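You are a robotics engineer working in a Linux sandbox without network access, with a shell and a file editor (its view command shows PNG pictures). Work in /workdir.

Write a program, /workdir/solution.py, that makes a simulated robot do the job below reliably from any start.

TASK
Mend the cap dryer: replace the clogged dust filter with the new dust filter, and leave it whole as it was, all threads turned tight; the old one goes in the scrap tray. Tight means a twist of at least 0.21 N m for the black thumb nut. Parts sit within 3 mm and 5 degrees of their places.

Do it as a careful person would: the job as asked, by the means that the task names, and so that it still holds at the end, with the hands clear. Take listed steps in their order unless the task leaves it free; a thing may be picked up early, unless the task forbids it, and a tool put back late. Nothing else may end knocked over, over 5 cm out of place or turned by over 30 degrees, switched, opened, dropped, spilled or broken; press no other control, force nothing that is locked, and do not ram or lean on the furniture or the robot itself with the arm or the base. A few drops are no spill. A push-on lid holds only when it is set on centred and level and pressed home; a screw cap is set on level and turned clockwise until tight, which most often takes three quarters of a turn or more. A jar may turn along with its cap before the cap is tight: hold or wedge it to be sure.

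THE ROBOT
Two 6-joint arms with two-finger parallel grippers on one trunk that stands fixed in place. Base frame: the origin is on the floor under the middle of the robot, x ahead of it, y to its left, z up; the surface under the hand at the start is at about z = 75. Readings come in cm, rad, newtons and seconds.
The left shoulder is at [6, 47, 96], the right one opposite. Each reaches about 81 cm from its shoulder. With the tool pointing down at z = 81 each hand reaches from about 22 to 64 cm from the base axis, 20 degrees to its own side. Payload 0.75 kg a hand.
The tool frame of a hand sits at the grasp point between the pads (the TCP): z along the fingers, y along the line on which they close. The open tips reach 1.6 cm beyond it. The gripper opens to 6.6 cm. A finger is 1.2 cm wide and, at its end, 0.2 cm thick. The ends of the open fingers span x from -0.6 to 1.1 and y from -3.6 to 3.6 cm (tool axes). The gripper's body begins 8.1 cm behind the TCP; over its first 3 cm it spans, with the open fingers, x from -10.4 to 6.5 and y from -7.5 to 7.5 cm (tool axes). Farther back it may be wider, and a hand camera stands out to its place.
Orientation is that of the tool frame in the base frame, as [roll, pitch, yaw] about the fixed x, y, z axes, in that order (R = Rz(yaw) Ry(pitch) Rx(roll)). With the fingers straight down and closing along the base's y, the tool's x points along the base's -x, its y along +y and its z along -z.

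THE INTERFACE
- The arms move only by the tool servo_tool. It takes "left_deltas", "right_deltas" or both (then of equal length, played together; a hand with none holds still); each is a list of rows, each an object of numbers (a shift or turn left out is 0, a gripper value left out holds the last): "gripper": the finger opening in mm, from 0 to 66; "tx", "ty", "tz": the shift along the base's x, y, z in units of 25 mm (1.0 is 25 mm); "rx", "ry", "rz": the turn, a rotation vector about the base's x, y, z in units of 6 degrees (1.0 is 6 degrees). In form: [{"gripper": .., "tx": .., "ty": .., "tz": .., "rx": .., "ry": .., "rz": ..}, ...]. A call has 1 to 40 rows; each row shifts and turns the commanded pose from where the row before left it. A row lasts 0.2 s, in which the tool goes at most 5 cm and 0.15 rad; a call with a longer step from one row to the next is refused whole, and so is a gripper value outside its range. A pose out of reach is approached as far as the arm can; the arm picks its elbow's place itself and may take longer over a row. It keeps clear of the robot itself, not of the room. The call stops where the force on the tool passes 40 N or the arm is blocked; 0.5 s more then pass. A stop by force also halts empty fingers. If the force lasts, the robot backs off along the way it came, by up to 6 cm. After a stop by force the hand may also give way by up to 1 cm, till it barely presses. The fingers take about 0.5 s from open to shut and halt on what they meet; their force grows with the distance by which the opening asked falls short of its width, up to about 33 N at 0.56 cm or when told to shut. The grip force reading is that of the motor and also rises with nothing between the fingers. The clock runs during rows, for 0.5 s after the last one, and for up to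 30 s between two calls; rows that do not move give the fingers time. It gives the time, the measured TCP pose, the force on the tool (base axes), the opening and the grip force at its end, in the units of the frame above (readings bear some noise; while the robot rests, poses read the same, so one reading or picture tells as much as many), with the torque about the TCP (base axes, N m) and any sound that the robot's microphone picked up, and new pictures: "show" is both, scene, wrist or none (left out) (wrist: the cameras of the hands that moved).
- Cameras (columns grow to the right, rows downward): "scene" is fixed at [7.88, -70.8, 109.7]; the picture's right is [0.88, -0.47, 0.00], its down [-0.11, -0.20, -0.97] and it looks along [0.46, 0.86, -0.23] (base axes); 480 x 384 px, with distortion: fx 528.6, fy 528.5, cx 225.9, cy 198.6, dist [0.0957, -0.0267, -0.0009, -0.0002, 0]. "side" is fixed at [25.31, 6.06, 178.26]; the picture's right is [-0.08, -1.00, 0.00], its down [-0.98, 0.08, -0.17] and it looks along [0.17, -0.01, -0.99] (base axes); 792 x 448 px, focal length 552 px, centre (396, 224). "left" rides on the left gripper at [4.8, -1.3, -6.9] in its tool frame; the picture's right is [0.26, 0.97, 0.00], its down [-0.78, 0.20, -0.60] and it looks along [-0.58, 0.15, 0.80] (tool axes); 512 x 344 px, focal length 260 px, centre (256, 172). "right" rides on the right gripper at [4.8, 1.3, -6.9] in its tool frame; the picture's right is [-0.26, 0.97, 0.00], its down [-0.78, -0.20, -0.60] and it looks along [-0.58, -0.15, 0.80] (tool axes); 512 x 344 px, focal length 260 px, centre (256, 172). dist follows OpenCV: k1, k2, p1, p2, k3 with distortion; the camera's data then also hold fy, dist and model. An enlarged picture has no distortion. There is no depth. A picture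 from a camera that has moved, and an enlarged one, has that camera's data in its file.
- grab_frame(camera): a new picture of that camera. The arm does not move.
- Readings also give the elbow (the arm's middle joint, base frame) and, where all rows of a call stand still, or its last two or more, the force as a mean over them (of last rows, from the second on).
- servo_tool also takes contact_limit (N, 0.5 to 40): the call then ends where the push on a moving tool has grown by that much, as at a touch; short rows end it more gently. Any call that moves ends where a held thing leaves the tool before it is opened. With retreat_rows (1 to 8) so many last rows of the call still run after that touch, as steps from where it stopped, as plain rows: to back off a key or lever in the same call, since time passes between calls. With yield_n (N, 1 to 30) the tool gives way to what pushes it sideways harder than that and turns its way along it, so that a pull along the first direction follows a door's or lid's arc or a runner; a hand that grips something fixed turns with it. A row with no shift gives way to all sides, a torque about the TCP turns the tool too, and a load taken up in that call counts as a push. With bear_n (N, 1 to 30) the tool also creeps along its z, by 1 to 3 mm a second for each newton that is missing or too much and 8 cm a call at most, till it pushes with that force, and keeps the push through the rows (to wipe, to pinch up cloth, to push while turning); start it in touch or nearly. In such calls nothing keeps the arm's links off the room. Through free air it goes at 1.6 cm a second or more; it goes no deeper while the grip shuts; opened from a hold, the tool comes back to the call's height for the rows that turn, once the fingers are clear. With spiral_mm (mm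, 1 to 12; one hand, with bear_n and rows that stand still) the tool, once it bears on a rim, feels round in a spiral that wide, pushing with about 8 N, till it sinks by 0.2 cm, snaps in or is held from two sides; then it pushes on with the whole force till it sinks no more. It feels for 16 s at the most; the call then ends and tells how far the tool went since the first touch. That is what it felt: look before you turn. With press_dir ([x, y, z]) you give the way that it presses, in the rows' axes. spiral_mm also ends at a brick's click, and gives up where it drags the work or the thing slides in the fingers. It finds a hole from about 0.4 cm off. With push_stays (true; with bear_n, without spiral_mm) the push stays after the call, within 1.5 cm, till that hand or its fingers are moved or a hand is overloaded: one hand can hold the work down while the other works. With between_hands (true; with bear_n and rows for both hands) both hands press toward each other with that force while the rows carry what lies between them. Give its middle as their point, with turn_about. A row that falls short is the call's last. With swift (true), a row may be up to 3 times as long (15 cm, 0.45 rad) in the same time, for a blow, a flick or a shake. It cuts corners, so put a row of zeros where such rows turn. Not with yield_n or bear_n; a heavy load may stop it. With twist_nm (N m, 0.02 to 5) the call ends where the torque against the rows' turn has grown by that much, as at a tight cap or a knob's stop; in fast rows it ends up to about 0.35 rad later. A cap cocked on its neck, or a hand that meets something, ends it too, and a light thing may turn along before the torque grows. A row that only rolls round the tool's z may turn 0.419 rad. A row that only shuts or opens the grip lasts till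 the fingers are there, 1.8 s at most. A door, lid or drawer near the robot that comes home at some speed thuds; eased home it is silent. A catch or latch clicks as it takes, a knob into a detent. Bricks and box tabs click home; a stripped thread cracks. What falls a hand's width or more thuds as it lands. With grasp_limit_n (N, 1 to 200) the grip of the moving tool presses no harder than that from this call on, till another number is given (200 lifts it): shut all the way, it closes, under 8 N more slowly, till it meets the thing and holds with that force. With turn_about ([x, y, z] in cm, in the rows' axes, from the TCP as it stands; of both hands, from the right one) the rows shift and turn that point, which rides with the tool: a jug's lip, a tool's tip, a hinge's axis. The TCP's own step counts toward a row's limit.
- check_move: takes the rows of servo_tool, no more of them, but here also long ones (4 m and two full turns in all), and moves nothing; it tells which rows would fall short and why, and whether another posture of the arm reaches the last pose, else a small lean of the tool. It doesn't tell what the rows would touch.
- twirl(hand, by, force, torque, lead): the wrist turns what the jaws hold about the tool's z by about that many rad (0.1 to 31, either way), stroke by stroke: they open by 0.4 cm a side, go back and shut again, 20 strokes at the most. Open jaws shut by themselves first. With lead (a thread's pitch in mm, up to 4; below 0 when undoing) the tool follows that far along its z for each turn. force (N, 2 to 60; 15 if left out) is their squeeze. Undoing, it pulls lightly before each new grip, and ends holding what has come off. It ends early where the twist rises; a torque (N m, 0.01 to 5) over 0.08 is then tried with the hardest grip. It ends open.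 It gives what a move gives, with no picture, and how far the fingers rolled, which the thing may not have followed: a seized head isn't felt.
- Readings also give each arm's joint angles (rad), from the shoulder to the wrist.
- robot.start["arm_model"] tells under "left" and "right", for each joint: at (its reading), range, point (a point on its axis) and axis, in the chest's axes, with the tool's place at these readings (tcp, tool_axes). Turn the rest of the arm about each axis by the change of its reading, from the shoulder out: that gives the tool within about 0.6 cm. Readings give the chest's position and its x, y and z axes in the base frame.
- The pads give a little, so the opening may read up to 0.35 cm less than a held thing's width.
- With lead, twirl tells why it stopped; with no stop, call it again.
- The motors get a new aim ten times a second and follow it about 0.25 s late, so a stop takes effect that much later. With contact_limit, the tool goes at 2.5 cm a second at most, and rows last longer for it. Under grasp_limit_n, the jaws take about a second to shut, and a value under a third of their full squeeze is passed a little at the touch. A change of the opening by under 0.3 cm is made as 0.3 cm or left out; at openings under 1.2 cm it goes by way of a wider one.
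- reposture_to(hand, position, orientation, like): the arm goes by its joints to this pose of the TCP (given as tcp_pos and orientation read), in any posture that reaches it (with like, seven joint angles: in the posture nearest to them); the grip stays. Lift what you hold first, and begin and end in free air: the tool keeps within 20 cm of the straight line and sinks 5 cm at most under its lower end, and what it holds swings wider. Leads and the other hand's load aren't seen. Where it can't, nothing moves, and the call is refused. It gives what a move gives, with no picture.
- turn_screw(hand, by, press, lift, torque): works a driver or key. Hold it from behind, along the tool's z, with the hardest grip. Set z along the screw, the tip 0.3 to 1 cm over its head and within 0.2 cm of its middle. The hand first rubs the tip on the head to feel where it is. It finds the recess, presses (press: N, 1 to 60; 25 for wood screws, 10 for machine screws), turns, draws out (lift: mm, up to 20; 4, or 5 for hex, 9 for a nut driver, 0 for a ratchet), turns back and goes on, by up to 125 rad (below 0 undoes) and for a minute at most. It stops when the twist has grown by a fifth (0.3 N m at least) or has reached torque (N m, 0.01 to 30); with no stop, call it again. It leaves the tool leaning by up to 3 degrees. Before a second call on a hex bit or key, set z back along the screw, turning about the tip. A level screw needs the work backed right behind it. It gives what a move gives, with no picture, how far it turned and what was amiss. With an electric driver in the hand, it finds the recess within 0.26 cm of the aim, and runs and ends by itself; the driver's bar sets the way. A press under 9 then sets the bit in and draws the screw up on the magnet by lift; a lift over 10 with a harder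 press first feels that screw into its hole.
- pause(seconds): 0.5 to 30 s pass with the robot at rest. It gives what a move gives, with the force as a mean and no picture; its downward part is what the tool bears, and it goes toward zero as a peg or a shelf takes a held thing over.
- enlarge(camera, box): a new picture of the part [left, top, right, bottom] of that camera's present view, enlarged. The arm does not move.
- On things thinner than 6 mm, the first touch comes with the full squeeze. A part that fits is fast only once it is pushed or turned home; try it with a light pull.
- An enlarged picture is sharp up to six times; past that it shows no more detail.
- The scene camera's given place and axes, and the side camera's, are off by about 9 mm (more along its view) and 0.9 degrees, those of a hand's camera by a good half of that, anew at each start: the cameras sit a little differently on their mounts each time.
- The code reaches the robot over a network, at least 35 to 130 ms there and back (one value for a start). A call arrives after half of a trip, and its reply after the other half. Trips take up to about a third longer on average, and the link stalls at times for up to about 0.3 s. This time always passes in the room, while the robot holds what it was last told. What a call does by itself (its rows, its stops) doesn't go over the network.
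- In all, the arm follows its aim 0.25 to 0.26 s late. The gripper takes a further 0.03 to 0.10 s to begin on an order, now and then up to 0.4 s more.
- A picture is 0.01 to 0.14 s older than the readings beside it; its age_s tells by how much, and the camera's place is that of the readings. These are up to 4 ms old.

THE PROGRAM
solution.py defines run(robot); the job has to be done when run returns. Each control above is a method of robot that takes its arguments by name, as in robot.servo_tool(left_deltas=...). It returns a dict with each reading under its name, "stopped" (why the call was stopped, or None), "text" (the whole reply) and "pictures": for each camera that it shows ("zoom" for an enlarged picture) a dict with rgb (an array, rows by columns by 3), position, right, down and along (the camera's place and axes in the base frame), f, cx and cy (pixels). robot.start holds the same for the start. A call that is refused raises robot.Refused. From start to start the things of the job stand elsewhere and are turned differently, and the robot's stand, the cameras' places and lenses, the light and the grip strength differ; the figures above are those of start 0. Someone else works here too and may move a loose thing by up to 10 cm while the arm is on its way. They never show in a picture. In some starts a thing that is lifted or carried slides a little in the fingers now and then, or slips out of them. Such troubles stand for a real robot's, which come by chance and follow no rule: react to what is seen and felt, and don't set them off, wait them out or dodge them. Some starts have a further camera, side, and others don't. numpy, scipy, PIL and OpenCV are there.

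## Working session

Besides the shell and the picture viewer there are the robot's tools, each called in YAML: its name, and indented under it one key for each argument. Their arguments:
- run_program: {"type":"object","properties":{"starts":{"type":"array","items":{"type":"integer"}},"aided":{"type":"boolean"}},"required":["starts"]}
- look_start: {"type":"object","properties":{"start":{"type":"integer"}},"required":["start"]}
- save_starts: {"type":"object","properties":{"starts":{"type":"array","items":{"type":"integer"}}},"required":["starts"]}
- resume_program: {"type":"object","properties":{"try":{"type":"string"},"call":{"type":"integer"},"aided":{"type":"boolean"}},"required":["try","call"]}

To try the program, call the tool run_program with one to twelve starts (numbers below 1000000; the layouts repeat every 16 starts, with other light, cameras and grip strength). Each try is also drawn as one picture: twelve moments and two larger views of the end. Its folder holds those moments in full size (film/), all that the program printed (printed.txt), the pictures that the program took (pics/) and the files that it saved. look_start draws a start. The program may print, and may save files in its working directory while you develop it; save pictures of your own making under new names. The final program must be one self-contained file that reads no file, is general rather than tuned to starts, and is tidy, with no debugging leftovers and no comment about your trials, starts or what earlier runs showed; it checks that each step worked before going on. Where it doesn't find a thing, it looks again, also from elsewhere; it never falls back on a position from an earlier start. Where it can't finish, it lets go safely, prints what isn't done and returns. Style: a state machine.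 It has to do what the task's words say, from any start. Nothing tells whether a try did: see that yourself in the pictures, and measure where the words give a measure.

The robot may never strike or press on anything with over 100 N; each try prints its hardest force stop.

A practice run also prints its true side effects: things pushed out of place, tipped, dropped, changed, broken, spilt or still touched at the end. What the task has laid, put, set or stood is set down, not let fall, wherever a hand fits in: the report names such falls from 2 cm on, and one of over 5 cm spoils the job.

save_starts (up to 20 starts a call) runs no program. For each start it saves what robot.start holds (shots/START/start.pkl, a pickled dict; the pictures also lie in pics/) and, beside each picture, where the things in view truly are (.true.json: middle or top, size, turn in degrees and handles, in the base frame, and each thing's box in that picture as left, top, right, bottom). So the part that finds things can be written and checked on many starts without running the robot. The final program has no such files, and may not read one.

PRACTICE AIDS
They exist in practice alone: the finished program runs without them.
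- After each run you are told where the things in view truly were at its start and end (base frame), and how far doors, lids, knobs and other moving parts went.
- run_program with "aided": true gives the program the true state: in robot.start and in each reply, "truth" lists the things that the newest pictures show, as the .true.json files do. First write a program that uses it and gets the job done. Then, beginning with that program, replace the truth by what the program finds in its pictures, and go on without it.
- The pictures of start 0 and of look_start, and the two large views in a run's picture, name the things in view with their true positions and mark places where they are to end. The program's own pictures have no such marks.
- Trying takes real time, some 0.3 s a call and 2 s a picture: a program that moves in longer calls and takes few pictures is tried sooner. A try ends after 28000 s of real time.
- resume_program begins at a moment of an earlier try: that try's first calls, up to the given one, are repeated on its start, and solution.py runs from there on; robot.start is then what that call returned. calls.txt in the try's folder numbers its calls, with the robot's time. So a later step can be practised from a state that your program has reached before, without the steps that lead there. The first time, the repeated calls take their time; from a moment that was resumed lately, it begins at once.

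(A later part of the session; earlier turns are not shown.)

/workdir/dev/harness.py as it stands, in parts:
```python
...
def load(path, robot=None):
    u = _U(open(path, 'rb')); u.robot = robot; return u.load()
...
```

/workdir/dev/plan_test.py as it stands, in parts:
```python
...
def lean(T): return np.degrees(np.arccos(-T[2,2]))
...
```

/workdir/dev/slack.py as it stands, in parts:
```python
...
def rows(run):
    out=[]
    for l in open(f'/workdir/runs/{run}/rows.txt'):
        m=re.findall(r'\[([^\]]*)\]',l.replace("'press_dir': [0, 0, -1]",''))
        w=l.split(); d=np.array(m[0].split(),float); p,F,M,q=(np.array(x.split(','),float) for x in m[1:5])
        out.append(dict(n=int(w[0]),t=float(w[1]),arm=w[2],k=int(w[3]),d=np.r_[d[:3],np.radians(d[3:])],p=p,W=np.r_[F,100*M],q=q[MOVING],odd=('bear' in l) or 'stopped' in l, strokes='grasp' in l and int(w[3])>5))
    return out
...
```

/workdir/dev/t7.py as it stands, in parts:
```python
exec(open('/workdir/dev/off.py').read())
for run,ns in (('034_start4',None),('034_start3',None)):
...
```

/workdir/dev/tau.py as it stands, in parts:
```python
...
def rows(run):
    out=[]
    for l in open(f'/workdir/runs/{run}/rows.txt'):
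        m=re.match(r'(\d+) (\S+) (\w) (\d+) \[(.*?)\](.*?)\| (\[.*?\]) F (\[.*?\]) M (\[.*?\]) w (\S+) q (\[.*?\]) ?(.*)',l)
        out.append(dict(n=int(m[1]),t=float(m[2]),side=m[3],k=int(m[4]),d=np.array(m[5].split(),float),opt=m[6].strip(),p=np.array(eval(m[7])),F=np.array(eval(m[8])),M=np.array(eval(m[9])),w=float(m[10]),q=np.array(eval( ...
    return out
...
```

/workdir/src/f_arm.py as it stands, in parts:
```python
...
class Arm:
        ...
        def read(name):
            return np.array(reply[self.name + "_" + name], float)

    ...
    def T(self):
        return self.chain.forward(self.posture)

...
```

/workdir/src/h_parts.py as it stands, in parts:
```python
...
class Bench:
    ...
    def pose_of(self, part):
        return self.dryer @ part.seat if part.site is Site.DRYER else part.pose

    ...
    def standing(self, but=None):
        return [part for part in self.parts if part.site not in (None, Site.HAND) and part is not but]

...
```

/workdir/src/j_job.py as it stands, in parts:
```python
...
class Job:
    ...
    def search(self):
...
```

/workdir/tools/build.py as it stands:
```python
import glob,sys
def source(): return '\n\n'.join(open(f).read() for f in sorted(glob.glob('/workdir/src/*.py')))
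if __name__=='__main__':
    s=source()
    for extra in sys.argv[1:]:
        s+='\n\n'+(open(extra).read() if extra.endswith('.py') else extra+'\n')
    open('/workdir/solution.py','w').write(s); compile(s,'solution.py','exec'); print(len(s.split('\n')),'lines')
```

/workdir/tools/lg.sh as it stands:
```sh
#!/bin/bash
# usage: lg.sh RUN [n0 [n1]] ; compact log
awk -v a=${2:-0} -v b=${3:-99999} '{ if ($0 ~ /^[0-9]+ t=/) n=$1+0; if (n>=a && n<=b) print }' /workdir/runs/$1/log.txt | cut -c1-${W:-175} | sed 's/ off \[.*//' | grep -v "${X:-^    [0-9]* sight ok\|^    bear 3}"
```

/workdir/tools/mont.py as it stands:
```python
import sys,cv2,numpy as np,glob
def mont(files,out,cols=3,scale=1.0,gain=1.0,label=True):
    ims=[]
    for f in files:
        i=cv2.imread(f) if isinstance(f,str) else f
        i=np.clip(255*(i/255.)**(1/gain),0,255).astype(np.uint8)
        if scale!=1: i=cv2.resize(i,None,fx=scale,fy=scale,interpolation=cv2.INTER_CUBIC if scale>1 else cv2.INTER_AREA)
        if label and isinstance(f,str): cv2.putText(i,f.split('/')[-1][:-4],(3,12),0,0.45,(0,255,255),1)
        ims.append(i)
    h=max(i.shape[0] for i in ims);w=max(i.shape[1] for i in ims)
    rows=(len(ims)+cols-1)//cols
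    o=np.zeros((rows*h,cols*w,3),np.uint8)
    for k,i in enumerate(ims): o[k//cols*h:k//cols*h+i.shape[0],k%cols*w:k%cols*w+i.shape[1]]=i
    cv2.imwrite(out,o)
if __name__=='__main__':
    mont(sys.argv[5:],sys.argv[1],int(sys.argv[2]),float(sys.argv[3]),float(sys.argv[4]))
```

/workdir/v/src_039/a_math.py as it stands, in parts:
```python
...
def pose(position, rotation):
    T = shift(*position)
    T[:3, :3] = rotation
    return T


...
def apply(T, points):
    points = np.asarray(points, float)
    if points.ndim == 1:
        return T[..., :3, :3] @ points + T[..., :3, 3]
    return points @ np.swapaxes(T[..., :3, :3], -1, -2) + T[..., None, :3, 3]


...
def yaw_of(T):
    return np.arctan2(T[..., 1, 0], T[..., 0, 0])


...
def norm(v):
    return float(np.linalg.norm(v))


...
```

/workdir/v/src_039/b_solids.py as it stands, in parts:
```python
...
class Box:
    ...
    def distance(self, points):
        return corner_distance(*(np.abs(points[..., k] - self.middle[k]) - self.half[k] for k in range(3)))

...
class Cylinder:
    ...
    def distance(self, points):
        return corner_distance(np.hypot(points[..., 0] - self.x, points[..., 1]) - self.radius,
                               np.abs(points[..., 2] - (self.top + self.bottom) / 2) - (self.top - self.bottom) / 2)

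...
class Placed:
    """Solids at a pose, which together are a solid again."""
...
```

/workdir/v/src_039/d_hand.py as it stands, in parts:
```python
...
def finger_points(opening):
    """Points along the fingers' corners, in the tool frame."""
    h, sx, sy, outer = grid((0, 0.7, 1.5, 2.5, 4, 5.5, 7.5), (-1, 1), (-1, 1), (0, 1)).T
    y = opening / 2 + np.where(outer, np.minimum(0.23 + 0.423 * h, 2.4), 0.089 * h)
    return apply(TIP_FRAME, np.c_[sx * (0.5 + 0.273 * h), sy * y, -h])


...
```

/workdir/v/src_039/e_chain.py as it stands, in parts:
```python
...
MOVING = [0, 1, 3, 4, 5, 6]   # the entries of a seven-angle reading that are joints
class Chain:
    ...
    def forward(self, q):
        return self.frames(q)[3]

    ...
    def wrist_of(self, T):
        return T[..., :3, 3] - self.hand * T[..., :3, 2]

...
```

```bash
cd /workdir && rm -f v/m.png; python3 tools/mont.py v/m.png 2 0.75 1.0 runs/040_start98/o0552.jpg runs/040_start98/o0556.jpg runs/040_start98/o0578.jpg runs/040_start98/o0594.jpg; cat > /tmp/a1.py <<'EOF'
exec(open('/workdir/dev/load.py').read())
for n in (556,567,578):
    v,j=load('/workdir/runs/040_start98/v%04d.pkl'%n)
    a=j.arm;b=j.bench;T=a.T
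    P=apply(T,a.body); F=apply(T,finger_points(a.opening))
    print(n,'T',T[:3,3],'z',T[:3,2],'x',T[:3,0],'tray',b.tray[:3,3],np.degrees(yaw_of(b.tray)),'low body',P[P[:,2].argmin()],'low finger',F[F[:,2].argmin()], 'hood',b.hood.pose[:3,3],'wrist',a.chain.wrist_of(T))
    for p in b.standing(): print('   ',p.name,b.pose_of(p)[:3,3], Placed(p.hull,b.pose_of(p)).distance(P).min())
EOF
cat dev/load.py; python3 /tmp/a1.py; W=170 tools/lg.sh 040_start98 612 660
```

```text
import glob,sys,pickle
sys.path[:0]=['/workdir/dev','/workdir/tools']
for _f in sorted(glob.glob('/workdir/src/*.py')): exec(compile(open(_f).read(),_f,'exec'))
np.set_printoptions(precision=2, suppress=True, linewidth=170)
from mont import mont
def bright(rgb,g=1.4): return np.ascontiguousarray(np.clip(255*(rgb[...,::-1]/255.)**(1/g),0,255).astype(np.uint8))
def dots(im,U,col=(0,255,0),s=1,r=14):
    for q in U: cv2.circle(im,tuple(np.int32((q*s-.5)*16)),r,col,-1,cv2.LINE_AA,4)
613 t=1138 real=1112 CHOOSE clogged dust filter [([55.2, -1.9, 77.0], -119.0, 0), ([46.1, 8.3, 81.5], -101.0, 0)]
613 t=1138 real=1112 PLAN clogged dust filter 
613 t=1138 real=1113 APPROACH clogged dust filter right -> TRAY lean 30
    616 find_loose 1.00/146 [ 0.02 -0.02 -0.01] [ 0.1  0.6 -0. ] at [54.76 -1.97 75.79] tilt 0.6 0.6s
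    619 find_loose 0.98/160 [-0.03  0.    0.01] [ 0.   0.1 -0. ] at [54.73 -1.97 75.81] tilt 0.1 0.6s
619 t=1145 real=1119 GRASP clogged dust filter 
    623 find_loose 0.95/190 [0.03 0.04 0.01] [ 0.2  0.  -0. ] at [54.76 -1.94 75.81] tilt 0.2 0.5s
627 t=1152 real=1124 LIFT clogged dust filter 
    632 inspect_hold 0.99/164 [ 0.22 -0.09 -0.  ] [ 0.1 -0.1 -0. ] at [55.   -1.94 78.42] tilt 0.3 0.4s
632 t=1156 real=1128 CARRY clogged dust filter 
641 t=1181 real=1142 SET_DOWN clogged dust filter 
    643 inspect_hold 1.00/163 [-0.01 -0.01  0.04] [ 0.1  0.1 -0. ] at [ 50.82 -13.99  81.18] tilt 0.4 0.4s
    647 inspect_hold 0.99/164 [ 0.   -0.   -0.01] [-0.3  0.1 -0. ] at [ 50.88 -13.91  76.96] tilt 0.4 0.4s
    pressed [ 0.12  0.06 -0.69] [ 0.2 -0.7  0. ] part in dryer [-20.6   -9.73   0.41] F [-2.8 -3.2  7.5] 4.9s
649 t=1191 real=1151 RELEASE clogged dust filter 
    654 find_loose 1.00/172 [-0.27 -0.34  0.04] [0.5 0.5 0.1] at [ 50.76 -14.19  76.32] tilt 0.4 0.6s
654 t=1195 real=1154 CHOOSE clogged dust filter [([51.3, -14.2, 77.4], 149.0, 0), ([46.1, 8.3, 81.5], -101.0, 0)]
654 t=1195 real=1154 CHOOSE new dust filter [([35.1, 31.3, 77.0], 142.0, 0), ([46.1, 8.3, 81.5], -101.0, 0)]
654 t=1195 real=1154 PLAN new dust filter 
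656 t=1208 real=1161 APPROACH new dust filter left -> DRYER lean 10
    659 find_loose 0.98/174 [0.35 0.74 0.11] [ 0.2 -0.3  0. ] at [34.71 31.21 75.91] tilt 0.3 0.8s
    662 find_loose 0.94/209 [-0.03  0.05  0.09] [ 0.1 -0.3 -0. ] at [34.68 31.26 75.89] tilt 0.3 0.7sTraceback (most recent call last):
  File "/tmp/a1.py", line 3, in <module>
    v,j=load('/workdir/runs/040_start98/v%04d.pkl'%n)
        ^^^^
NameError: name 'load' is not defined. Did you mean: 'float'?
```

View /workdir/v/m.png

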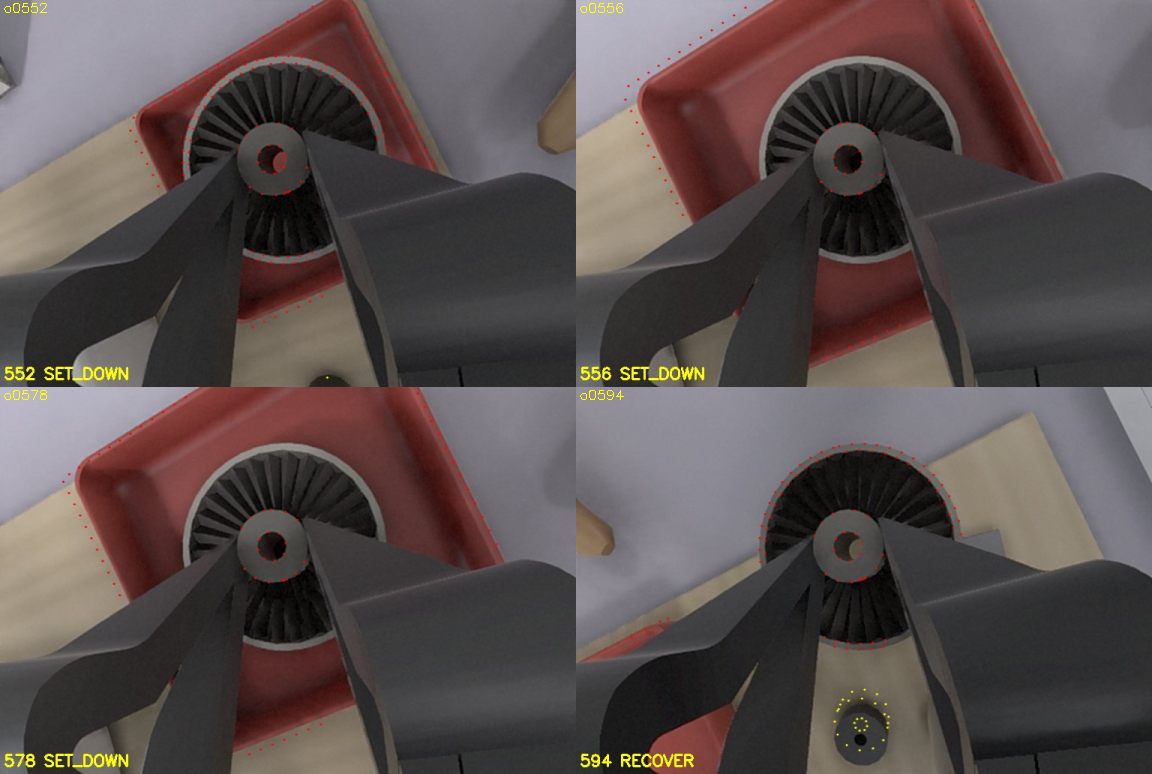

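```bash
cd /workdir && cat dev/off.py; sed -i "1s/.*/exec(open('\/workdir\/dev\/off.py').read())/" /tmp/a1.py; python3 /tmp/a1.py; awk '$1==556 || $1==557|| $1==565 || $1==576 || $1==591 || $1==648 || $1==649' runs/040_start98/rows.txt; grep -n "^55[0-9]\|^57[0-9]" runs/040_start98/calls.txt | head -5; ls runs/040_start98/film
```

```text
import sys,glob,json
sys.path[:0]=['/workdir/tools']
import build
exec(compile(build.source()+'\n'+open('/workdir/dev/harness.py').read(),'all','exec'))
from mont import mont
def truth(n):
    seen={}
    for f in glob.glob(f'/workdir/shots/{n%16}/pics/*.true.json'):
        for t in json.load(open(f))['things']: seen[t['name']]=t
    def P(name,dy=0): return upright(*seen[name]['centre'][:2],BOARD_TOP,np.radians(seen[name]['yaw']+dy))
    return dict(dryer=P('dryer base'),board=P('cap dryer board',90),tray=P('scrap tray'),fresh=P('dust filter'))
def views(run): return [(int(f[-8:-4]),)+load(f) for f in sorted(glob.glob(f'/workdir/runs/{run}/v*.pkl'))]
def fresh_view(v):
    w=View(dict(rgb=v.rgb,f=v.f,cx=v.centre[0],cy=v.centre[1]),v.T,v.screens); return w
def diag(v,solids,T,others=(),s=1.5):
    im=cv2.resize(bright(v.rgb,1.5),None,fx=s,fy=s,interpolation=cv2.INTER_CUBIC)
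    rows=v.outline(Placed(solids,T),others); px,nm=v.normals(rows); off,cl=v.nearest_edges(px,nm,2)
    for q,o,c in zip(px,off,cl):
        col=(0,255,0) if abs(o)<1 and c>.2 else (0,0,255) if c>.2 else (255,0,0)
        cv2.circle(im,tuple(np.int32((q*s-.5)*16)),22,col,-1,cv2.LINE_AA,4)
    return im
def sheet(ims,cols=2):
    ims=ims+[0*ims[0]]*(-len(ims)%cols)
    cv2.imwrite('/workdir/v/m.png',np.vstack([np.hstack(ims[k:k+cols]) for k in range(0,len(ims),cols)]))
556 T [ 49.96 -14.19  79.83] z [ 0.55 -0.15 -0.82] x [ 0.79 -0.21  0.57] tray [ 50.8 -13.8  75.8] 0.0 low body [37.76 -8.43 80.73] low finger [ 50.95 -13.14  78.44] hood [29.15 -3.3  75.9 ] wrist [ 38.98 -11.22  96.25]
    dome cage [50.08 31.23 75.74] 29.823083246553143
    first thumb nut [ 38.15 -10.7   75.8 ] 3.5405719026167843
    second thumb nut [36.86 16.2  75.85] 23.059120890192606
    air hood [29.15 -3.3  75.9 ] 3.76026627939038
    filter guard [29.23 13.26 75.88] 19.979554284742246
    charcoal filter [30.6  22.39 75.89] 28.08045143814124
    new dust filter [34.35 30.47 75.8 ] 34.531063711266164
567 T [ 50.36 -13.57  79.68] z [ 0.55 -0.15 -0.82] x [ 0.8  -0.21  0.57] tray [ 50.8 -13.8  75.8] 0.0 low body [38.17 -7.8  80.62] low finger [ 51.35 -12.52  78.29] hood [29.15 -3.3  75.9 ] wrist [ 39.44 -10.57  96.14]
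    dome cage [50.08 31.23 75.74] 29.13090450683155
    first thumb nut [ 38.15 -10.7   75.8 ] 3.4326640840495335
    second thumb nut [36.86 16.2  75.85] 22.600374201509492
    air hood [29.15 -3.3  75.9 ] 3.677650522504515
    filter guard [29.23 13.26 75.88] 19.500682902984284
    charcoal filter [30.6  22.39 75.89] 27.498675543966876
    new dust filter [34.35 30.47 75.8 ] 34.013399871860884
578 T [ 49.94 -13.63  79.89] z [ 0.55 -0.14 -0.82] x [ 0.8  -0.21  0.57] tray [ 50.8 -13.8  75.8] 0.0 low body [ 36.49 -12.56  80.82] low finger [ 50.27 -15.03  78.5 ] hood [29.15 -3.3  75.9 ] wrist [ 38.98 -10.74  96.33]
    dome cage [50.08 31.23 75.74] 29.339926123437454
    first thumb nut [ 38.15 -10.7   75.8 ] 3.6240979987808317
    second thumb nut [36.86 16.2  75.85] 22.627982112813218
    air hood [29.15 -3.3  75.9 ] 3.5959933475561017
    filter guard [29.23 13.26 75.88] 19.553685327968036
    charcoal filter [30.6  22.39 75.89] 27.617423355833665
    new dust filter [34.35 30.47 75.8 ] 34.07729767106665
557 1055.0 r 8 [0. 0. 0. 0. 0. 0.]  {'bear_n': 3.0, 'press_dir': [0, 0, -1]} | [50.14, -13.02, 80.06] F [-4.2, -6.2, 5.1] M [0.24, 0.35, 0.27] w 2.08 q [0.838, 0.742, 0.0, 1.466, -0.817, 0.761, -1.45] 
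565 1064.5 r 6 [-0.14 -0.14 -2.81 -0.93  0.84  0.32]   | [50.45, -12.53, 79.91] F [-5.2, -7.5, 6.7] M [0.36, 0.67, 0.21] w 2.08 q [0.84, 0.766, 0.0, 1.421, -0.796, 0.787, -1.47] 
576 1077.5 r 6 [-0.09 -0.03 -2.75 -0.47  0.68 -0.02]   | [49.99, -12.61, 80.08] F [-5.0, -5.4, 12.3] M [0.36, 1.5, 0.07] w 2.08 q [0.845, 0.749, 0.0, 1.447, -0.799, 0.778, -1.459] 
591 1102.2 r 5 [-0.18 -0.04 -2.52 -0.03  0.45 -0.13]   | [34.56, -16.63, 82.64] F [-2.5, -4.4, 26.8] M [1.94, 0.66, 0.19] w 2.08 q [0.927, 0.745, 0.0, 1.33, -0.234, 1.583, -0.319] 
648 1189.0 r 8 [0. 0. 0. 0. 0. 0.]  {'bear_n': 3.0, 'press_dir': [0, 0, -1]} | [50.43, -12.67, 79.54] F [-3.9, -1.9, 7.5] M [0.1, -0.12, -0.01] w 2.0 q [0.819, 0.771, 0.0, 1.398, -0.688, 0.791, -1.564] 
649 1191.2 r 8 [0. 0. 0. 0. 0. 0.]  {'bear_n': 3.0, 'press_dir': [0, 0, -1]} | [50.44, -12.66, 79.54] F [-2.8, -3.2, 7.5] M [0.04, -0.16, 0.0] w 2.0 q [0.819, 0.771, 0.0, 1.396, -0.688, 0.791, -1.566] 
550:550 1047.0 s servo_tool
551:551 1047.8 s servo_tool
552:552 1047.8 s grab_frame
553:553 1050.1 s servo_tool
554:554 1051.5 s servo_tool
00_0s.png
01_79s.png
02_120s.png
03_212s.png
04_351s.png
05_536s.png
06_768s.png
07_1052s.png
08_1301s.png
09_1599s.png
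10_1872s.png
11_2275s.png
```

```bash
cd /workdir && W=170 tools/lg.sh 040_start110 | grep -B3 -A8 TIGHTEN | cut -c1-150; n=$(grep TIGHTEN runs/040_start110/log.txt | head -1 | cut -d' ' -f1); awk -v n=$n '$1>n && $1<n+95' runs/040_start110/rows.txt | sed 's/ q \[.*//; s/{.*}//' | awk '{print}' | cut -c1-140 | sed 's/\[[^]]*\]//1' 
```

```text
    wind [0.8]  out 1.20 rise 0.24 nut-axis [-0.04  0.13 -0.01] [-0.04  0.13 -0.01] droop 0.01 t 1596 [28.9, 10.7, 82.6] 35.0 
    wind [0.8]  out 0.70 rise 0.21 nut-axis [-0.2   0.16  0.01] [-0.2   0.16  0.01] droop -0.07 t 1611 [29.0, 10.7, 82.6] -114.0 
    wind [0.8]  out 0.20 rise 0.17 nut-axis [-0.17  0.35 -0.17] [-0.17  0.35 -0.17] droop -0.08 t 1627 [29.0, 10.7, 82.5] 82.0 
797 t=1627 real=1426 TIGHTEN second thumb nut 
    wrench () 0.15050455697799514
    wrench () 0.14919979193745433
    wrench () 0.18507024357283822
    wrench () 0.2547745255064665
    wrench () 0.34610261224640027
912 t=1740 real=1549 CHOOSE second thumb nut [([28.4, 10.9, 82.5], -70.0, 0), ([28.3, -15.1, 76.5], 22.0, 0), ([29.4, 2.8, 81.5], -83.0, 0)]
912 t=1740 real=1549 CHOOSE first thumb nut [([28.4, 10.9, 82.5], -70.0, 0), ([28.3, -15.1, 76.5], 22.0, 0), ([29.4, 2.8, 81.5], -83.0, 0)]
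912 t=1740 real=1549 PLAN first thumb nut 
--
    wind [0.8]  out 1.20 rise 0.17 nut-axis [-0.07 -0.05 -0.05] [-0.07 -0.05 -0.05] droop -0.10 t 2016 [30.6, -5.5, 82.6] -145.0 
    wind [0.8]  out 0.70 rise 0.11 nut-axis [-0.06 -0.09 -0.13] [-0.06 -0.09 -0.13] droop -0.08 t 2032 [30.6, -5.5, 82.5] 33.0 
    wind [0.8]  out 0.20 rise 0.10 nut-axis [-0.23 -0.01  0.05] [-0.23 -0.01  0.05] droop -0.01 t 2047 [30.6, -5.5, 82.5] -140.0 
1017 t=2047 real=1771 TIGHTEN first thumb nut 
    wrench () 0.3738189434736995
1038 t=2069 real=1792 CHOOSE first thumb nut [([28.5, 10.7, 82.5], -70.0, 0), ([30.5, -5.6, 82.5], -159.0, 0), ([29.5, 2.6, 81.5], -83.0, 0)]
1038 t=2069 real=1792 CHOOSE dome cage [([48.1, -3.0, 79.7], -179.0, 0), ([29.5, 2.6, 81.5], -83.0, 0)]
1038 t=2069 real=1792 PLAN dome cage 
1038 t=2069 real=1794 APPROACH dome cage right -> DRYER lean 20
    1044 find_loose 0.90/341 [-0.12 -0.16 -0.1 ] [-0.6  0.4  0.7] at [47.64 -3.   75.7 ] tilt 0.7 1.6s
    1047 find_loose 0.91/377 [ 0.05  0.   -0.08] [-0.6  0.5 -0.1] at [47.69 -3.   75.72] tilt 0.8 1.5s
1047 t=2088 real=1806 GRASP dome cage 
798 1627.5 l 1    | [29.35, 10.91, 83.94] F [3.8, -3.5, 0.7] M [0.15, 0.25, -0.05] w 3.77
800 1629.9 l 1    | [29.14, 11.13, 84.0] F [6.0, -8.1, -4.7] M [-0.15, -0.22, 0.02] w 3.77
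801 1630.7 l 1    | [29.02, 11.33, 83.85] F [1.7, -2.5, 1.8] M [0.2, 0.15, -0.11] w 3.77
802 1631.6 l 1    | [29.01, 11.32, 83.85] F [-5.6, 6.4, 0.3] M [-0.18, -0.16, 0.1] w 3.77
803 1632.7 l 2    | [29.07, 11.26, 83.88] F [-3.4, 4.5, 1.2] M [-0.05, -0.2, -0.01] w 3.77
804 1633.7 l 1  0.0  | [29.06, 11.25, 83.89] F [-3.7, 3.7, 2.1] M [-0.18, -0.02, 0.09] w 2.7
805 1634.5 l 1    | [29.07, 11.25, 83.89] F [-2.8, 4.3, 1.7] M [-0.03, 0.11, 0.07] w 2.7
806 1635.3 l 1    | [29.08, 11.25, 83.89] F [-1.6, 2.5, 1.7] M [0.13, 0.28, 0.02] w 2.7
807 1636.1 l 1    | [29.09, 11.25, 83.88] F [0.2, 1.7, 4.6] M [0.24, 0.4, -0.03] w 2.66
808 1637.0 l 1    | [29.1, 11.25, 83.88] F [-3.9, 4.3, -0.4] M [-0.1, 0.0, 0.15] w 2.66
809 1637.8 l 1    | [29.11, 11.25, 83.88] F [-3.7, 4.1, 1.2] M [0.11, 0.35, 0.04] w 2.66
810 1638.5 l 1    | [29.12, 11.25, 83.88] F [-1.2, 0.7, 3.6] M [0.41, 0.45, -0.08] w 2.66
811 1639.3 l 1    | [29.12, 11.24, 83.85] F [-3.0, 3.9, 1.4] M [0.13, 0.28, 0.11] w 2.66
812 1640.2 l 1    | [29.13, 11.24, 83.84] F [-0.1, -1.5, 0.2] M [0.18, 0.35, 0.05] w 2.66
813 1641.0 l 1    | [29.12, 11.24, 83.85] F [-2.2, 2.2, -0.1] M [0.11, 0.14, 0.1] w 2.66
814 1641.8 l 1    | [29.14, 11.24, 83.85] F [-3.6, 2.6, 0.3] M [0.12, 0.22, 0.04] w 2.66
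815 1642.6 l 1    | [29.15, 11.23, 83.84] F [0.0, -0.4, 4.0] M [0.5, 0.44, 0.01] w 2.66
816 1643.4 l 1    | [29.14, 11.23, 83.85] F [-2.3, 2.7, 0.1] M [0.15, 0.09, 0.1] w 2.7
817 1644.2 l 1    | [29.17, 11.23, 83.85] F [1.3, -2.0, 2.9] M [0.53, 0.62, -0.07] w 2.7
818 1645.2 l 1  38.0  | [29.15, 11.18, 83.89] F [-2.4, 2.0, 1.3] M [-0.07, -0.14, 0.01] w 3.81
819 1646.0 l 1    | [29.16, 11.18, 83.89] F [-2.4, 1.8, 1.1] M [-0.02, -0.17, -0.03] w 3.81
821 1650.0 l 8    | [29.29, 11.4, 83.79] F [-1.8, 1.1, -6.3] M [-0.23, -0.15, 0.04] w 3.81
822 1650.8 l 1    | [29.22, 11.06, 83.91] F [5.4, -5.5, -3.0] M [0.19, 0.16, -0.12] w 3.81
823 1651.7 l 1    | [29.11, 10.95, 83.94] F [6.0, -7.9, -3.1] M [0.21, 0.16, -0.09] w 3.81
824 1652.5 l 1    | [29.1, 10.95, 83.94] F [5.5, -6.2, -2.6] M [0.22, 0.17, -0.06] w 3.81
826 1655.2 l 1    | [29.06, 11.17, 83.85] F [4.5, -6.7, -1.4] M [-0.01, 0.04, 0.03] w 3.81
827 1656.2 l 2    | [29.11, 11.29, 83.85] F [4.7, -5.4, -2.2] M [0.01, -0.01, 0.03] w 3.81
828 1657.2 l 1  0.0  | [29.06, 11.29, 83.85] F [2.8, -4.7, -0.7] M [0.08, -0.18, -0.01] w 2.74
829 1658.0 l 1    | [29.07, 11.29, 83.86] F [-0.7, -0.2, -0.5] M [-0.16, -0.04, 0.16] w 2.74
830 1658.8 l 1    | [29.08, 11.29, 83.86] F [-0.9, -1.0, 0.0] M [-0.15, 0.03, 0.15] w 2.7
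831 1659.6 l 1    | [29.09, 11.29, 83.86] F [3.3, -4.8, -0.2] M [0.2, 0.38, 0.03] w 2.7
832 1660.4 l 1    | [29.1, 11.29, 83.86] F [6.0, -7.8, 0.4] M [0.25, 0.4, 0.03] w 2.7
833 1661.2 l 1    | [29.11, 11.29, 83.87] F [2.1, -3.1, 0.4] M [0.04, 0.23, 0.04] w 2.7
834 1662.0 l 1    | [29.12, 11.29, 83.87] F [4.9, -5.5, -0.3] M [0.33, 0.43, -0.04] w 2.66
835 1662.8 l 1    | [29.12, 11.29, 83.87] F [1.5, -2.1, 0.0] M [-0.01, 0.06, 0.09] w 2.66
836 1663.7 l 1    | [29.12, 11.29, 83.88] F [2.6, -4.0, 0.1] M [0.1, 0.35, 0.09] w 2.66
837 1664.5 l 1    | [29.11, 11.29, 83.89] F [1.7, -3.3, 0.0] M [0.1, 0.23, 0.12] w 2.66
838 1665.3 l 1    | [29.11, 11.29, 83.89] F [4.7, -6.8, -0.1] M [0.35, 0.53, 0.02] w 2.66
839 1666.1 l 1    | [29.11, 11.29, 83.89] F [5.3, -6.5, -0.3] M [0.35, 0.54, -0.02] w 2.7
840 1666.9 l 1    | [29.09, 11.29, 83.9] F [4.4, -6.9, -0.2] M [0.35, 0.47, 0.04] w 2.7
841 1667.7 l 1    | [29.08, 11.28, 83.9] F [3.9, -6.5, -0.4] M [0.43, 0.58, 0.01] w 2.7
842 1668.5 l 1  38.0  | [29.1, 11.32, 83.89] F [3.5, -5.1, -1.0] M [0.0, 0.07, 0.07] w 3.81
843 1669.3 l 1    | [29.1, 11.33, 83.89] F [3.9, -4.7, -1.5] M [0.02, 0.09, 0.04] w 3.81
845 1673.6 l 8    | [29.25, 11.42, 83.78] F [0.9, -0.3, 0.2] M [0.17, 0.14, -0.04] w 3.81
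846 1674.6 l 1    | [29.04, 11.22, 83.78] F [1.1, 0.9, -1.3] M [0.2, 0.22, -0.05] w 3.81
847 1675.4 l 1    | [29.14, 11.15, 83.81] F [2.5, -2.5, -1.8] M [0.15, 0.19, -0.06] w 3.81
849 1678.0 l 1    | [29.02, 11.01, 83.85] F [5.1, -7.9, -3.3] M [-0.04, -0.07, -0.02] w 3.81
850 1678.8 l 1    | [29.11, 11.25, 83.79] F [6.2, -7.1, -3.8] M [0.16, 0.12, -0.09] w 3.81
851 1679.8 l 2    | [29.08, 11.27, 83.86] F [5.2, -7.5, -3.8] M [-0.05, 0.03, 0.02] w 3.81
852 1680.8 l 1  0.0  | [29.04, 11.26, 83.88] F [1.8, -4.0, -2.3] M [0.01, -0.18, -0.05] w 2.63
853 1681.6 l 1    | [29.03, 11.23, 83.89] F [2.2, -6.7, -1.2] M [0.17, -0.22, -0.02] w 2.55
854 1682.4 l 1    | [29.06, 11.24, 83.9] F [6.0, -9.7, -0.2] M [0.28, 0.07, -0.08] w 2.55
855 1683.2 l 1    | [29.06, 11.24, 83.9] F [3.6, -5.7, -0.8] M [-0.17, 0.12, 0.13] w 2.52
856 1684.0 l 1    | [29.06, 11.24, 83.91] F [2.4, -7.5, -1.0] M [-0.04, 0.05, 0.05] w 2.52
857 1684.8 l 1    | [29.03, 11.25, 83.91] F [2.8, -6.0, -0.8] M [-0.19, 0.21, 0.15] w 2.52
858 1685.6 l 1    | [29.03, 11.25, 83.91] F [6.4, -9.2, -0.6] M [0.27, 0.51, -0.01] w 2.52
859 1686.5 l 1    | [29.02, 11.26, 83.92] F [2.7, -6.3, -1.3] M [-0.02, 0.1, 0.12] w 2.52
860 1687.4 l 1    | [28.92, 11.28, 83.91] F [4.4, -6.8, -0.1] M [0.18, 0.28, 0.02] w 2.48
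861 1688.2 l 1    | [28.91, 11.28, 83.91] F [5.0, -8.4, -0.2] M [0.26, 0.54, 0.0] w 2.52
862 1689.0 l 1    | [28.9, 11.28, 83.92] F [0.9, -4.4, 0.1] M [0.06, 0.25, 0.09] w 2.52
863 1689.8 l 1    | [28.89, 11.28, 83.93] F [0.8, -3.7, -0.2] M [-0.01, 0.24, 0.09] w 2.52
864 1690.6 l 1    | [28.87, 11.28, 83.95] F [0.9, -3.9, 0.6] M [0.05, 0.36, 0.13] w 2.52
865 1691.4 l 1    | [28.87, 11.25, 83.96] F [0.6, -4.0, -0.1] M [0.22, 0.38, 0.1] w 2.52
866 1692.4 l 1  38.0  | [29.01, 11.32, 84.01] F [2.1, -2.8, -3.0] M [0.05, -0.01, -0.06] w 3.81
867 1693.2 l 1    | [29.01, 11.32, 84.02] F [1.8, -3.1, -3.0] M [0.05, -0.04, -0.03] w 3.81
869 1697.1 l 8    | [29.01, 11.58, 83.72] F [4.2, -4.6, -3.8] M [0.07, 0.17, 0.02] w 3.81
870 1697.9 l 1    | [28.9, 11.18, 83.82] F [2.9, -5.2, -1.4] M [0.26, 0.13, -0.12] w 3.81
871 1698.7 l 1    | [28.95, 11.27, 83.79] F [1.4, -0.3, -2.5] M [-0.21, -0.16, 0.08] w 3.81
872 1699.5 l 1    | [28.95, 11.28, 83.8] F [1.1, -0.8, -2.8] M [-0.23, -0.18, 0.07] w 3.81
874 1701.8 l 1    | [28.83, 11.35, 83.81] F [4.6, -5.9, -4.6] M [-0.14, -0.17, 0.04] w 3.81
875 1702.8 l 2    | [28.63, 11.26, 83.84] F [5.1, -7.2, -3.0] M [0.01, -0.09, -0.06] w 3.81
876 1703.8 l 1  0.0  | [28.68, 11.3, 83.86] F [4.2, -7.3, -1.5] M [-0.07, -0.25, 0.01] w 2.63
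877 1704.6 l 1    | [28.68, 11.3, 83.87] F [2.7, -4.5, -0.6] M [-0.15, -0.05, 0.11] w 2.63
878 1705.4 l 1    | [28.68, 11.31, 83.87] F [2.4, -3.0, 0.0] M [-0.16, 0.02, 0.12] w 2.63
879 1706.4 l 1    | [28.7, 11.33, 83.91] F [3.2, -3.1, -0.1] M [-0.06, -0.05, 0.1] w 2.63
880 1707.2 l 1    | [28.7, 11.34, 83.91] F [1.3, -3.6, -0.7] M [-0.08, 0.02, 0.19] w 2.59
881 1708.0 l 1    | [28.71, 11.35, 83.93] F [0.9, -2.4, -0.8] M [-0.16, 0.02, 0.19] w 2.59
882 1708.8 l 1    | [28.68, 11.36, 83.93] F [0.7, -2.2, 0.3] M [-0.11, 0.05, 0.18] w 2.59
883 1709.8 l 1    | [28.59, 11.39, 83.94] F [0.4, -1.4, -1.4] M [0.12, 0.06, 0.07] w 2.59
884 1710.5 l 1    | [28.61, 11.4, 83.95] F [2.7, -3.9, 0.3] M [0.23, 0.05, 0.05] w 2.59
885 1711.3 l 1    | [28.62, 11.4, 83.96] F [0.9, -2.5, 0.6] M [0.21, 0.36, 0.17] w 2.55
886 1712.3 l 1    | [28.62, 11.4, 83.96] F [2.3, -3.2, -1.3] M [0.28, 0.16, 0.1] w 2.55
887 1713.1 l 1    | [28.63, 11.41, 83.97] F [3.5, -5.6, 0.9] M [0.31, 0.45, 0.16] w 2.55
888 1713.9 l 1    | [28.64, 11.41, 83.97] F [2.6, -4.3, 0.5] M [0.28, 0.26, 0.13] w 2.55
889 1714.7 l 1    | [28.65, 11.45, 83.98] F [1.2, -4.2, 0.4] M [0.16, 0.22, 0.22] w 2.55
890 1715.7 l 1  38.0  | [28.61, 11.4, 84.0] F [1.9, -3.1, -2.2] M [-0.01, -0.11, -0.04] w 3.77
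891 1716.6 l 1    | [28.61, 11.4, 84.01] F [1.4, -2.4, -3.2] M [-0.02, -0.08, 0.02] w 3.77
```

```bash
cd /workdir && cat > /tmp/a2.py <<'EOF'
import re,glob,ast,numpy as np
for f in sorted(glob.glob('/workdir/runs/03[4-9]_*/log.txt')+glob.glob('/workdir/runs/04*/log.txt')):
    L=open(f).read().split('\n'); i=0
    for i,l in enumerate(L):
        if ' SCREW ' in l and any('[0.8 1. ]' in x for x in L[i:i+12]):
            try:
                before=ast.literal_eval(L[i-1][L[i-1].index('['):])
            except Exception: continue
            seq=[];wr=[];lean=[]
            for m in L[i+1:]:
                if 'strokes' in m: lean.append(m.split()[1][0]+m.split()[-1])
                g=re.search(r'\] (-?[\d.]+) (STOPPED)?$',m)
                if 'wind' in m and g: seq.append(float(g.group(1)))
                if 'wrench' in m: wr.append(float(m.split()[-1].strip('[]')))
                if 'CHOOSE' in m and wr: after=ast.literal_eval(m[m.index('['):]); break
            else: continue
            nb=[x for x in before[:-1] if x[0][2]>82.8]
            if not nb: continue
            nb=nb[0]; na=min(after[:-1],key=lambda x:np.linalg.norm(np.array(x[0])-nb[0]))
            tot=((nb[1]-before[-1][1])-(na[1]-after[-1][1]))%360
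            last=((seq[-1]-after[-1][1])-(na[1]-after[-1][1])+180)%360-180
            print(f.split('/')[3],lean,'total 2160+%d'%(tot if tot<180 else tot-360),'in wrench %d'%last,np.round(wr,2))
EOF
python3 /tmp/a2.py
```

```text
038_start17 ['l11'] total 2160+26 in wrench 3 [0.22 0.23 0.23 0.19 0.26 0.3 ]
038_start17 ['l11'] total 2160+24 in wrench 4 [0.39]
038_start27 ['l8'] total 2160+21 in wrench 26 [0.17 0.35]
038_start27 ['l8'] total 2160+24 in wrench 2 [0.32]
039_start34 ['l8'] total 2160+30 in wrench 9 [0.41]
039_start34 ['r14'] total 2160+26 in wrench 6 [0.37]
039_start54 ['l8'] total 2160+29 in wrench 3 [0.41]
039_start54 ['r14'] total 2160+22 in wrench 2 [0.38]
039_start74 ['l8'] total 2160+41 in wrench 22 [0.3]
039_start74 ['r8'] total 2160+30 in wrench 0 [0.36]
039_start93 ['l11'] total 2160+25 in wrench 5 [0.33]
039_start93 ['l8'] total 2160+25 in wrench 8 [0.34]
040_start104 ['l14'] total 2160+40 in wrench 56 [0.24 0.33]
040_start104 ['r14'] total 2160+14 in wrench 14 [0.35]
040_start108 ['l8'] total 2160+24 in wrench 43 [0.2  0.34]
040_start108 ['l8'] total 2160+38 in wrench 46 [0.28 0.34]
040_start110 ['l14'] total 2160+23 in wrench 152 [0.15 0.15 0.19 0.25 0.35]
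040_start110 ['r14'] total 2160+22 in wrench 19 [0.37]
040_start98 ['l8'] total 2160+23 in wrench 52 [0.22 0.34]
040_start98 ['r11', 'r14'] total 2160+16 in wrench 39 [0.31]
```

```bash
cd /workdir && cat > /tmp/a3.py <<'EOF'
exec(open('/workdir/dev/off.py').read())
import re,ast
for run in sys.argv[1:]:
    j=load(sorted(glob.glob(f'/workdir/runs/{run}/s*.pkl'))[0]); print(run)
    L=open(f'/workdir/runs/{run}/log.txt').read().split('\n')
    marks=[(int(l.split()[0]),l) for l in L if re.match(r'\d+ t=',l)]
    spans=[(a[0],b[0]) for a,b in zip(marks,marks[1:]) if 'TIGHTEN' in a[1]]
    R=open(f'/workdir/runs/{run}/rows.txt').read().split('\n')
    for a,b in spans:
        seq=None;prev=None
        for r in R:
            if not r or not a<int(r.split()[0])<=b: continue
            arm=j.arms[r.split()[2]=='r']; q=np.array(ast.literal_eval(r[r.index(' q ')+3:r.rindex(']')+1]))[MOVING]
            M=np.array(ast.literal_eval(re.search(r' M (\[.*?\])',r).group(1))); w=float(re.search(r' w (\S+)',r).group(1))
            tw=-M@arm.chain.forward(q)[:3,2]
            if '] 0.0 {' in r: seq=['(%.2f)'%prev]
            if seq is not None:
                if w>3.5: print('   ',' '.join(seq)); seq=None
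                else: seq.append('%2.0f/%.0f'%(100*tw,100*(w-2.5)))
            prev=tw
        print()
EOF
python3 /tmp/a3.py 040_start104 040_start108 040_start110 040_start98 039_start74 039_start93 039_start34
```

```text
040_start104
    (0.00)  4/16 -2/12  1/12  6/12  4/12  3/9 14/9  6/5 10/5 17/5 17/5 21/5 23/5 27/5
    (0.02)  2/16 25/16 20/16 30/16 23/16 27/16 30/16 36/16

    (-0.01)  1/19 11/19 15/19 29/16 31/16 29/16 38/16

040_start108
    (0.09) -3/15 13/15 13/15  6/15 14/12 12/12 17/12  8/12 14/12 17/12 25/12 29/12 29/12 27/12
    (-0.02) -0/20 28/20 29/20 37/20

    (0.01) -6/12  9/12  8/12  7/9  8/9 11/9 14/7 14/7 15/7 21/7 22/7 23/7 26/7 31/7
    (0.02) -1/17 28/17 30/17 33/17 37/17

040_start110
    (-0.06)  7/20  9/20  9/20  8/16 14/16 13/16  6/16 18/16 14/16 14/16 10/16 15/16 13/20 12/20
    (0.03) -4/24 13/24 14/20 13/20 14/20  9/20  8/16 10/16 17/16 18/16 17/16 13/20 18/20 18/20
    (0.02) -9/13 -6/5 -4/5 14/2  6/2 18/2 13/2 14/2 10/-2 15/2 15/2 14/2 22/2 21/2
    (-0.08) -5/13  9/13 11/13  8/13 18/9 18/9 18/9  9/9  8/9 26/5 16/5 28/5 21/5 28/5
    (-0.02)  1/16 15/16 27/16 24/16 28/16 29/16 34/16 38/16

    (-0.06) -4/20 22/20 14/20 17/16 28/16 28/16 30/16 34/16 40/16

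040_start98
    (0.02) -0/12  8/12  2/12 -0/9  7/9  8/7  3/7 18/4 17/4 11/4 18/4 12/4 10/1 25/1
    (-0.03) -3/17 20/17 19/17 21/17 32/17 37/17

    (0.04) -2/20  6/17  9/17 15/17  7/15 13/15  9/12 16/12 14/9 18/9 18/7 17/7 27/4 36/4

039_start74
    (0.05) -11/13  5/9 14/6 17/4  6/4 12/2  9/0 18/0 28/0 21/0 32/0 26/0 35/-2 31/-2

    (0.03)  4/18 39/18

039_start93
    (-0.07)  3/22 34/22 34/22 36/22

    (-0.04)  1/19 29/19 28/19 32/19 37/19

039_start34
    (-0.02)  3/14  6/9  4/8  8/4 35/3 29/3 35/3 44/3

    (-0.03)  2/20 33/20 34/20 21/19 29/16 17/12 24/9 11/6 12/3 34/1 40/0
```

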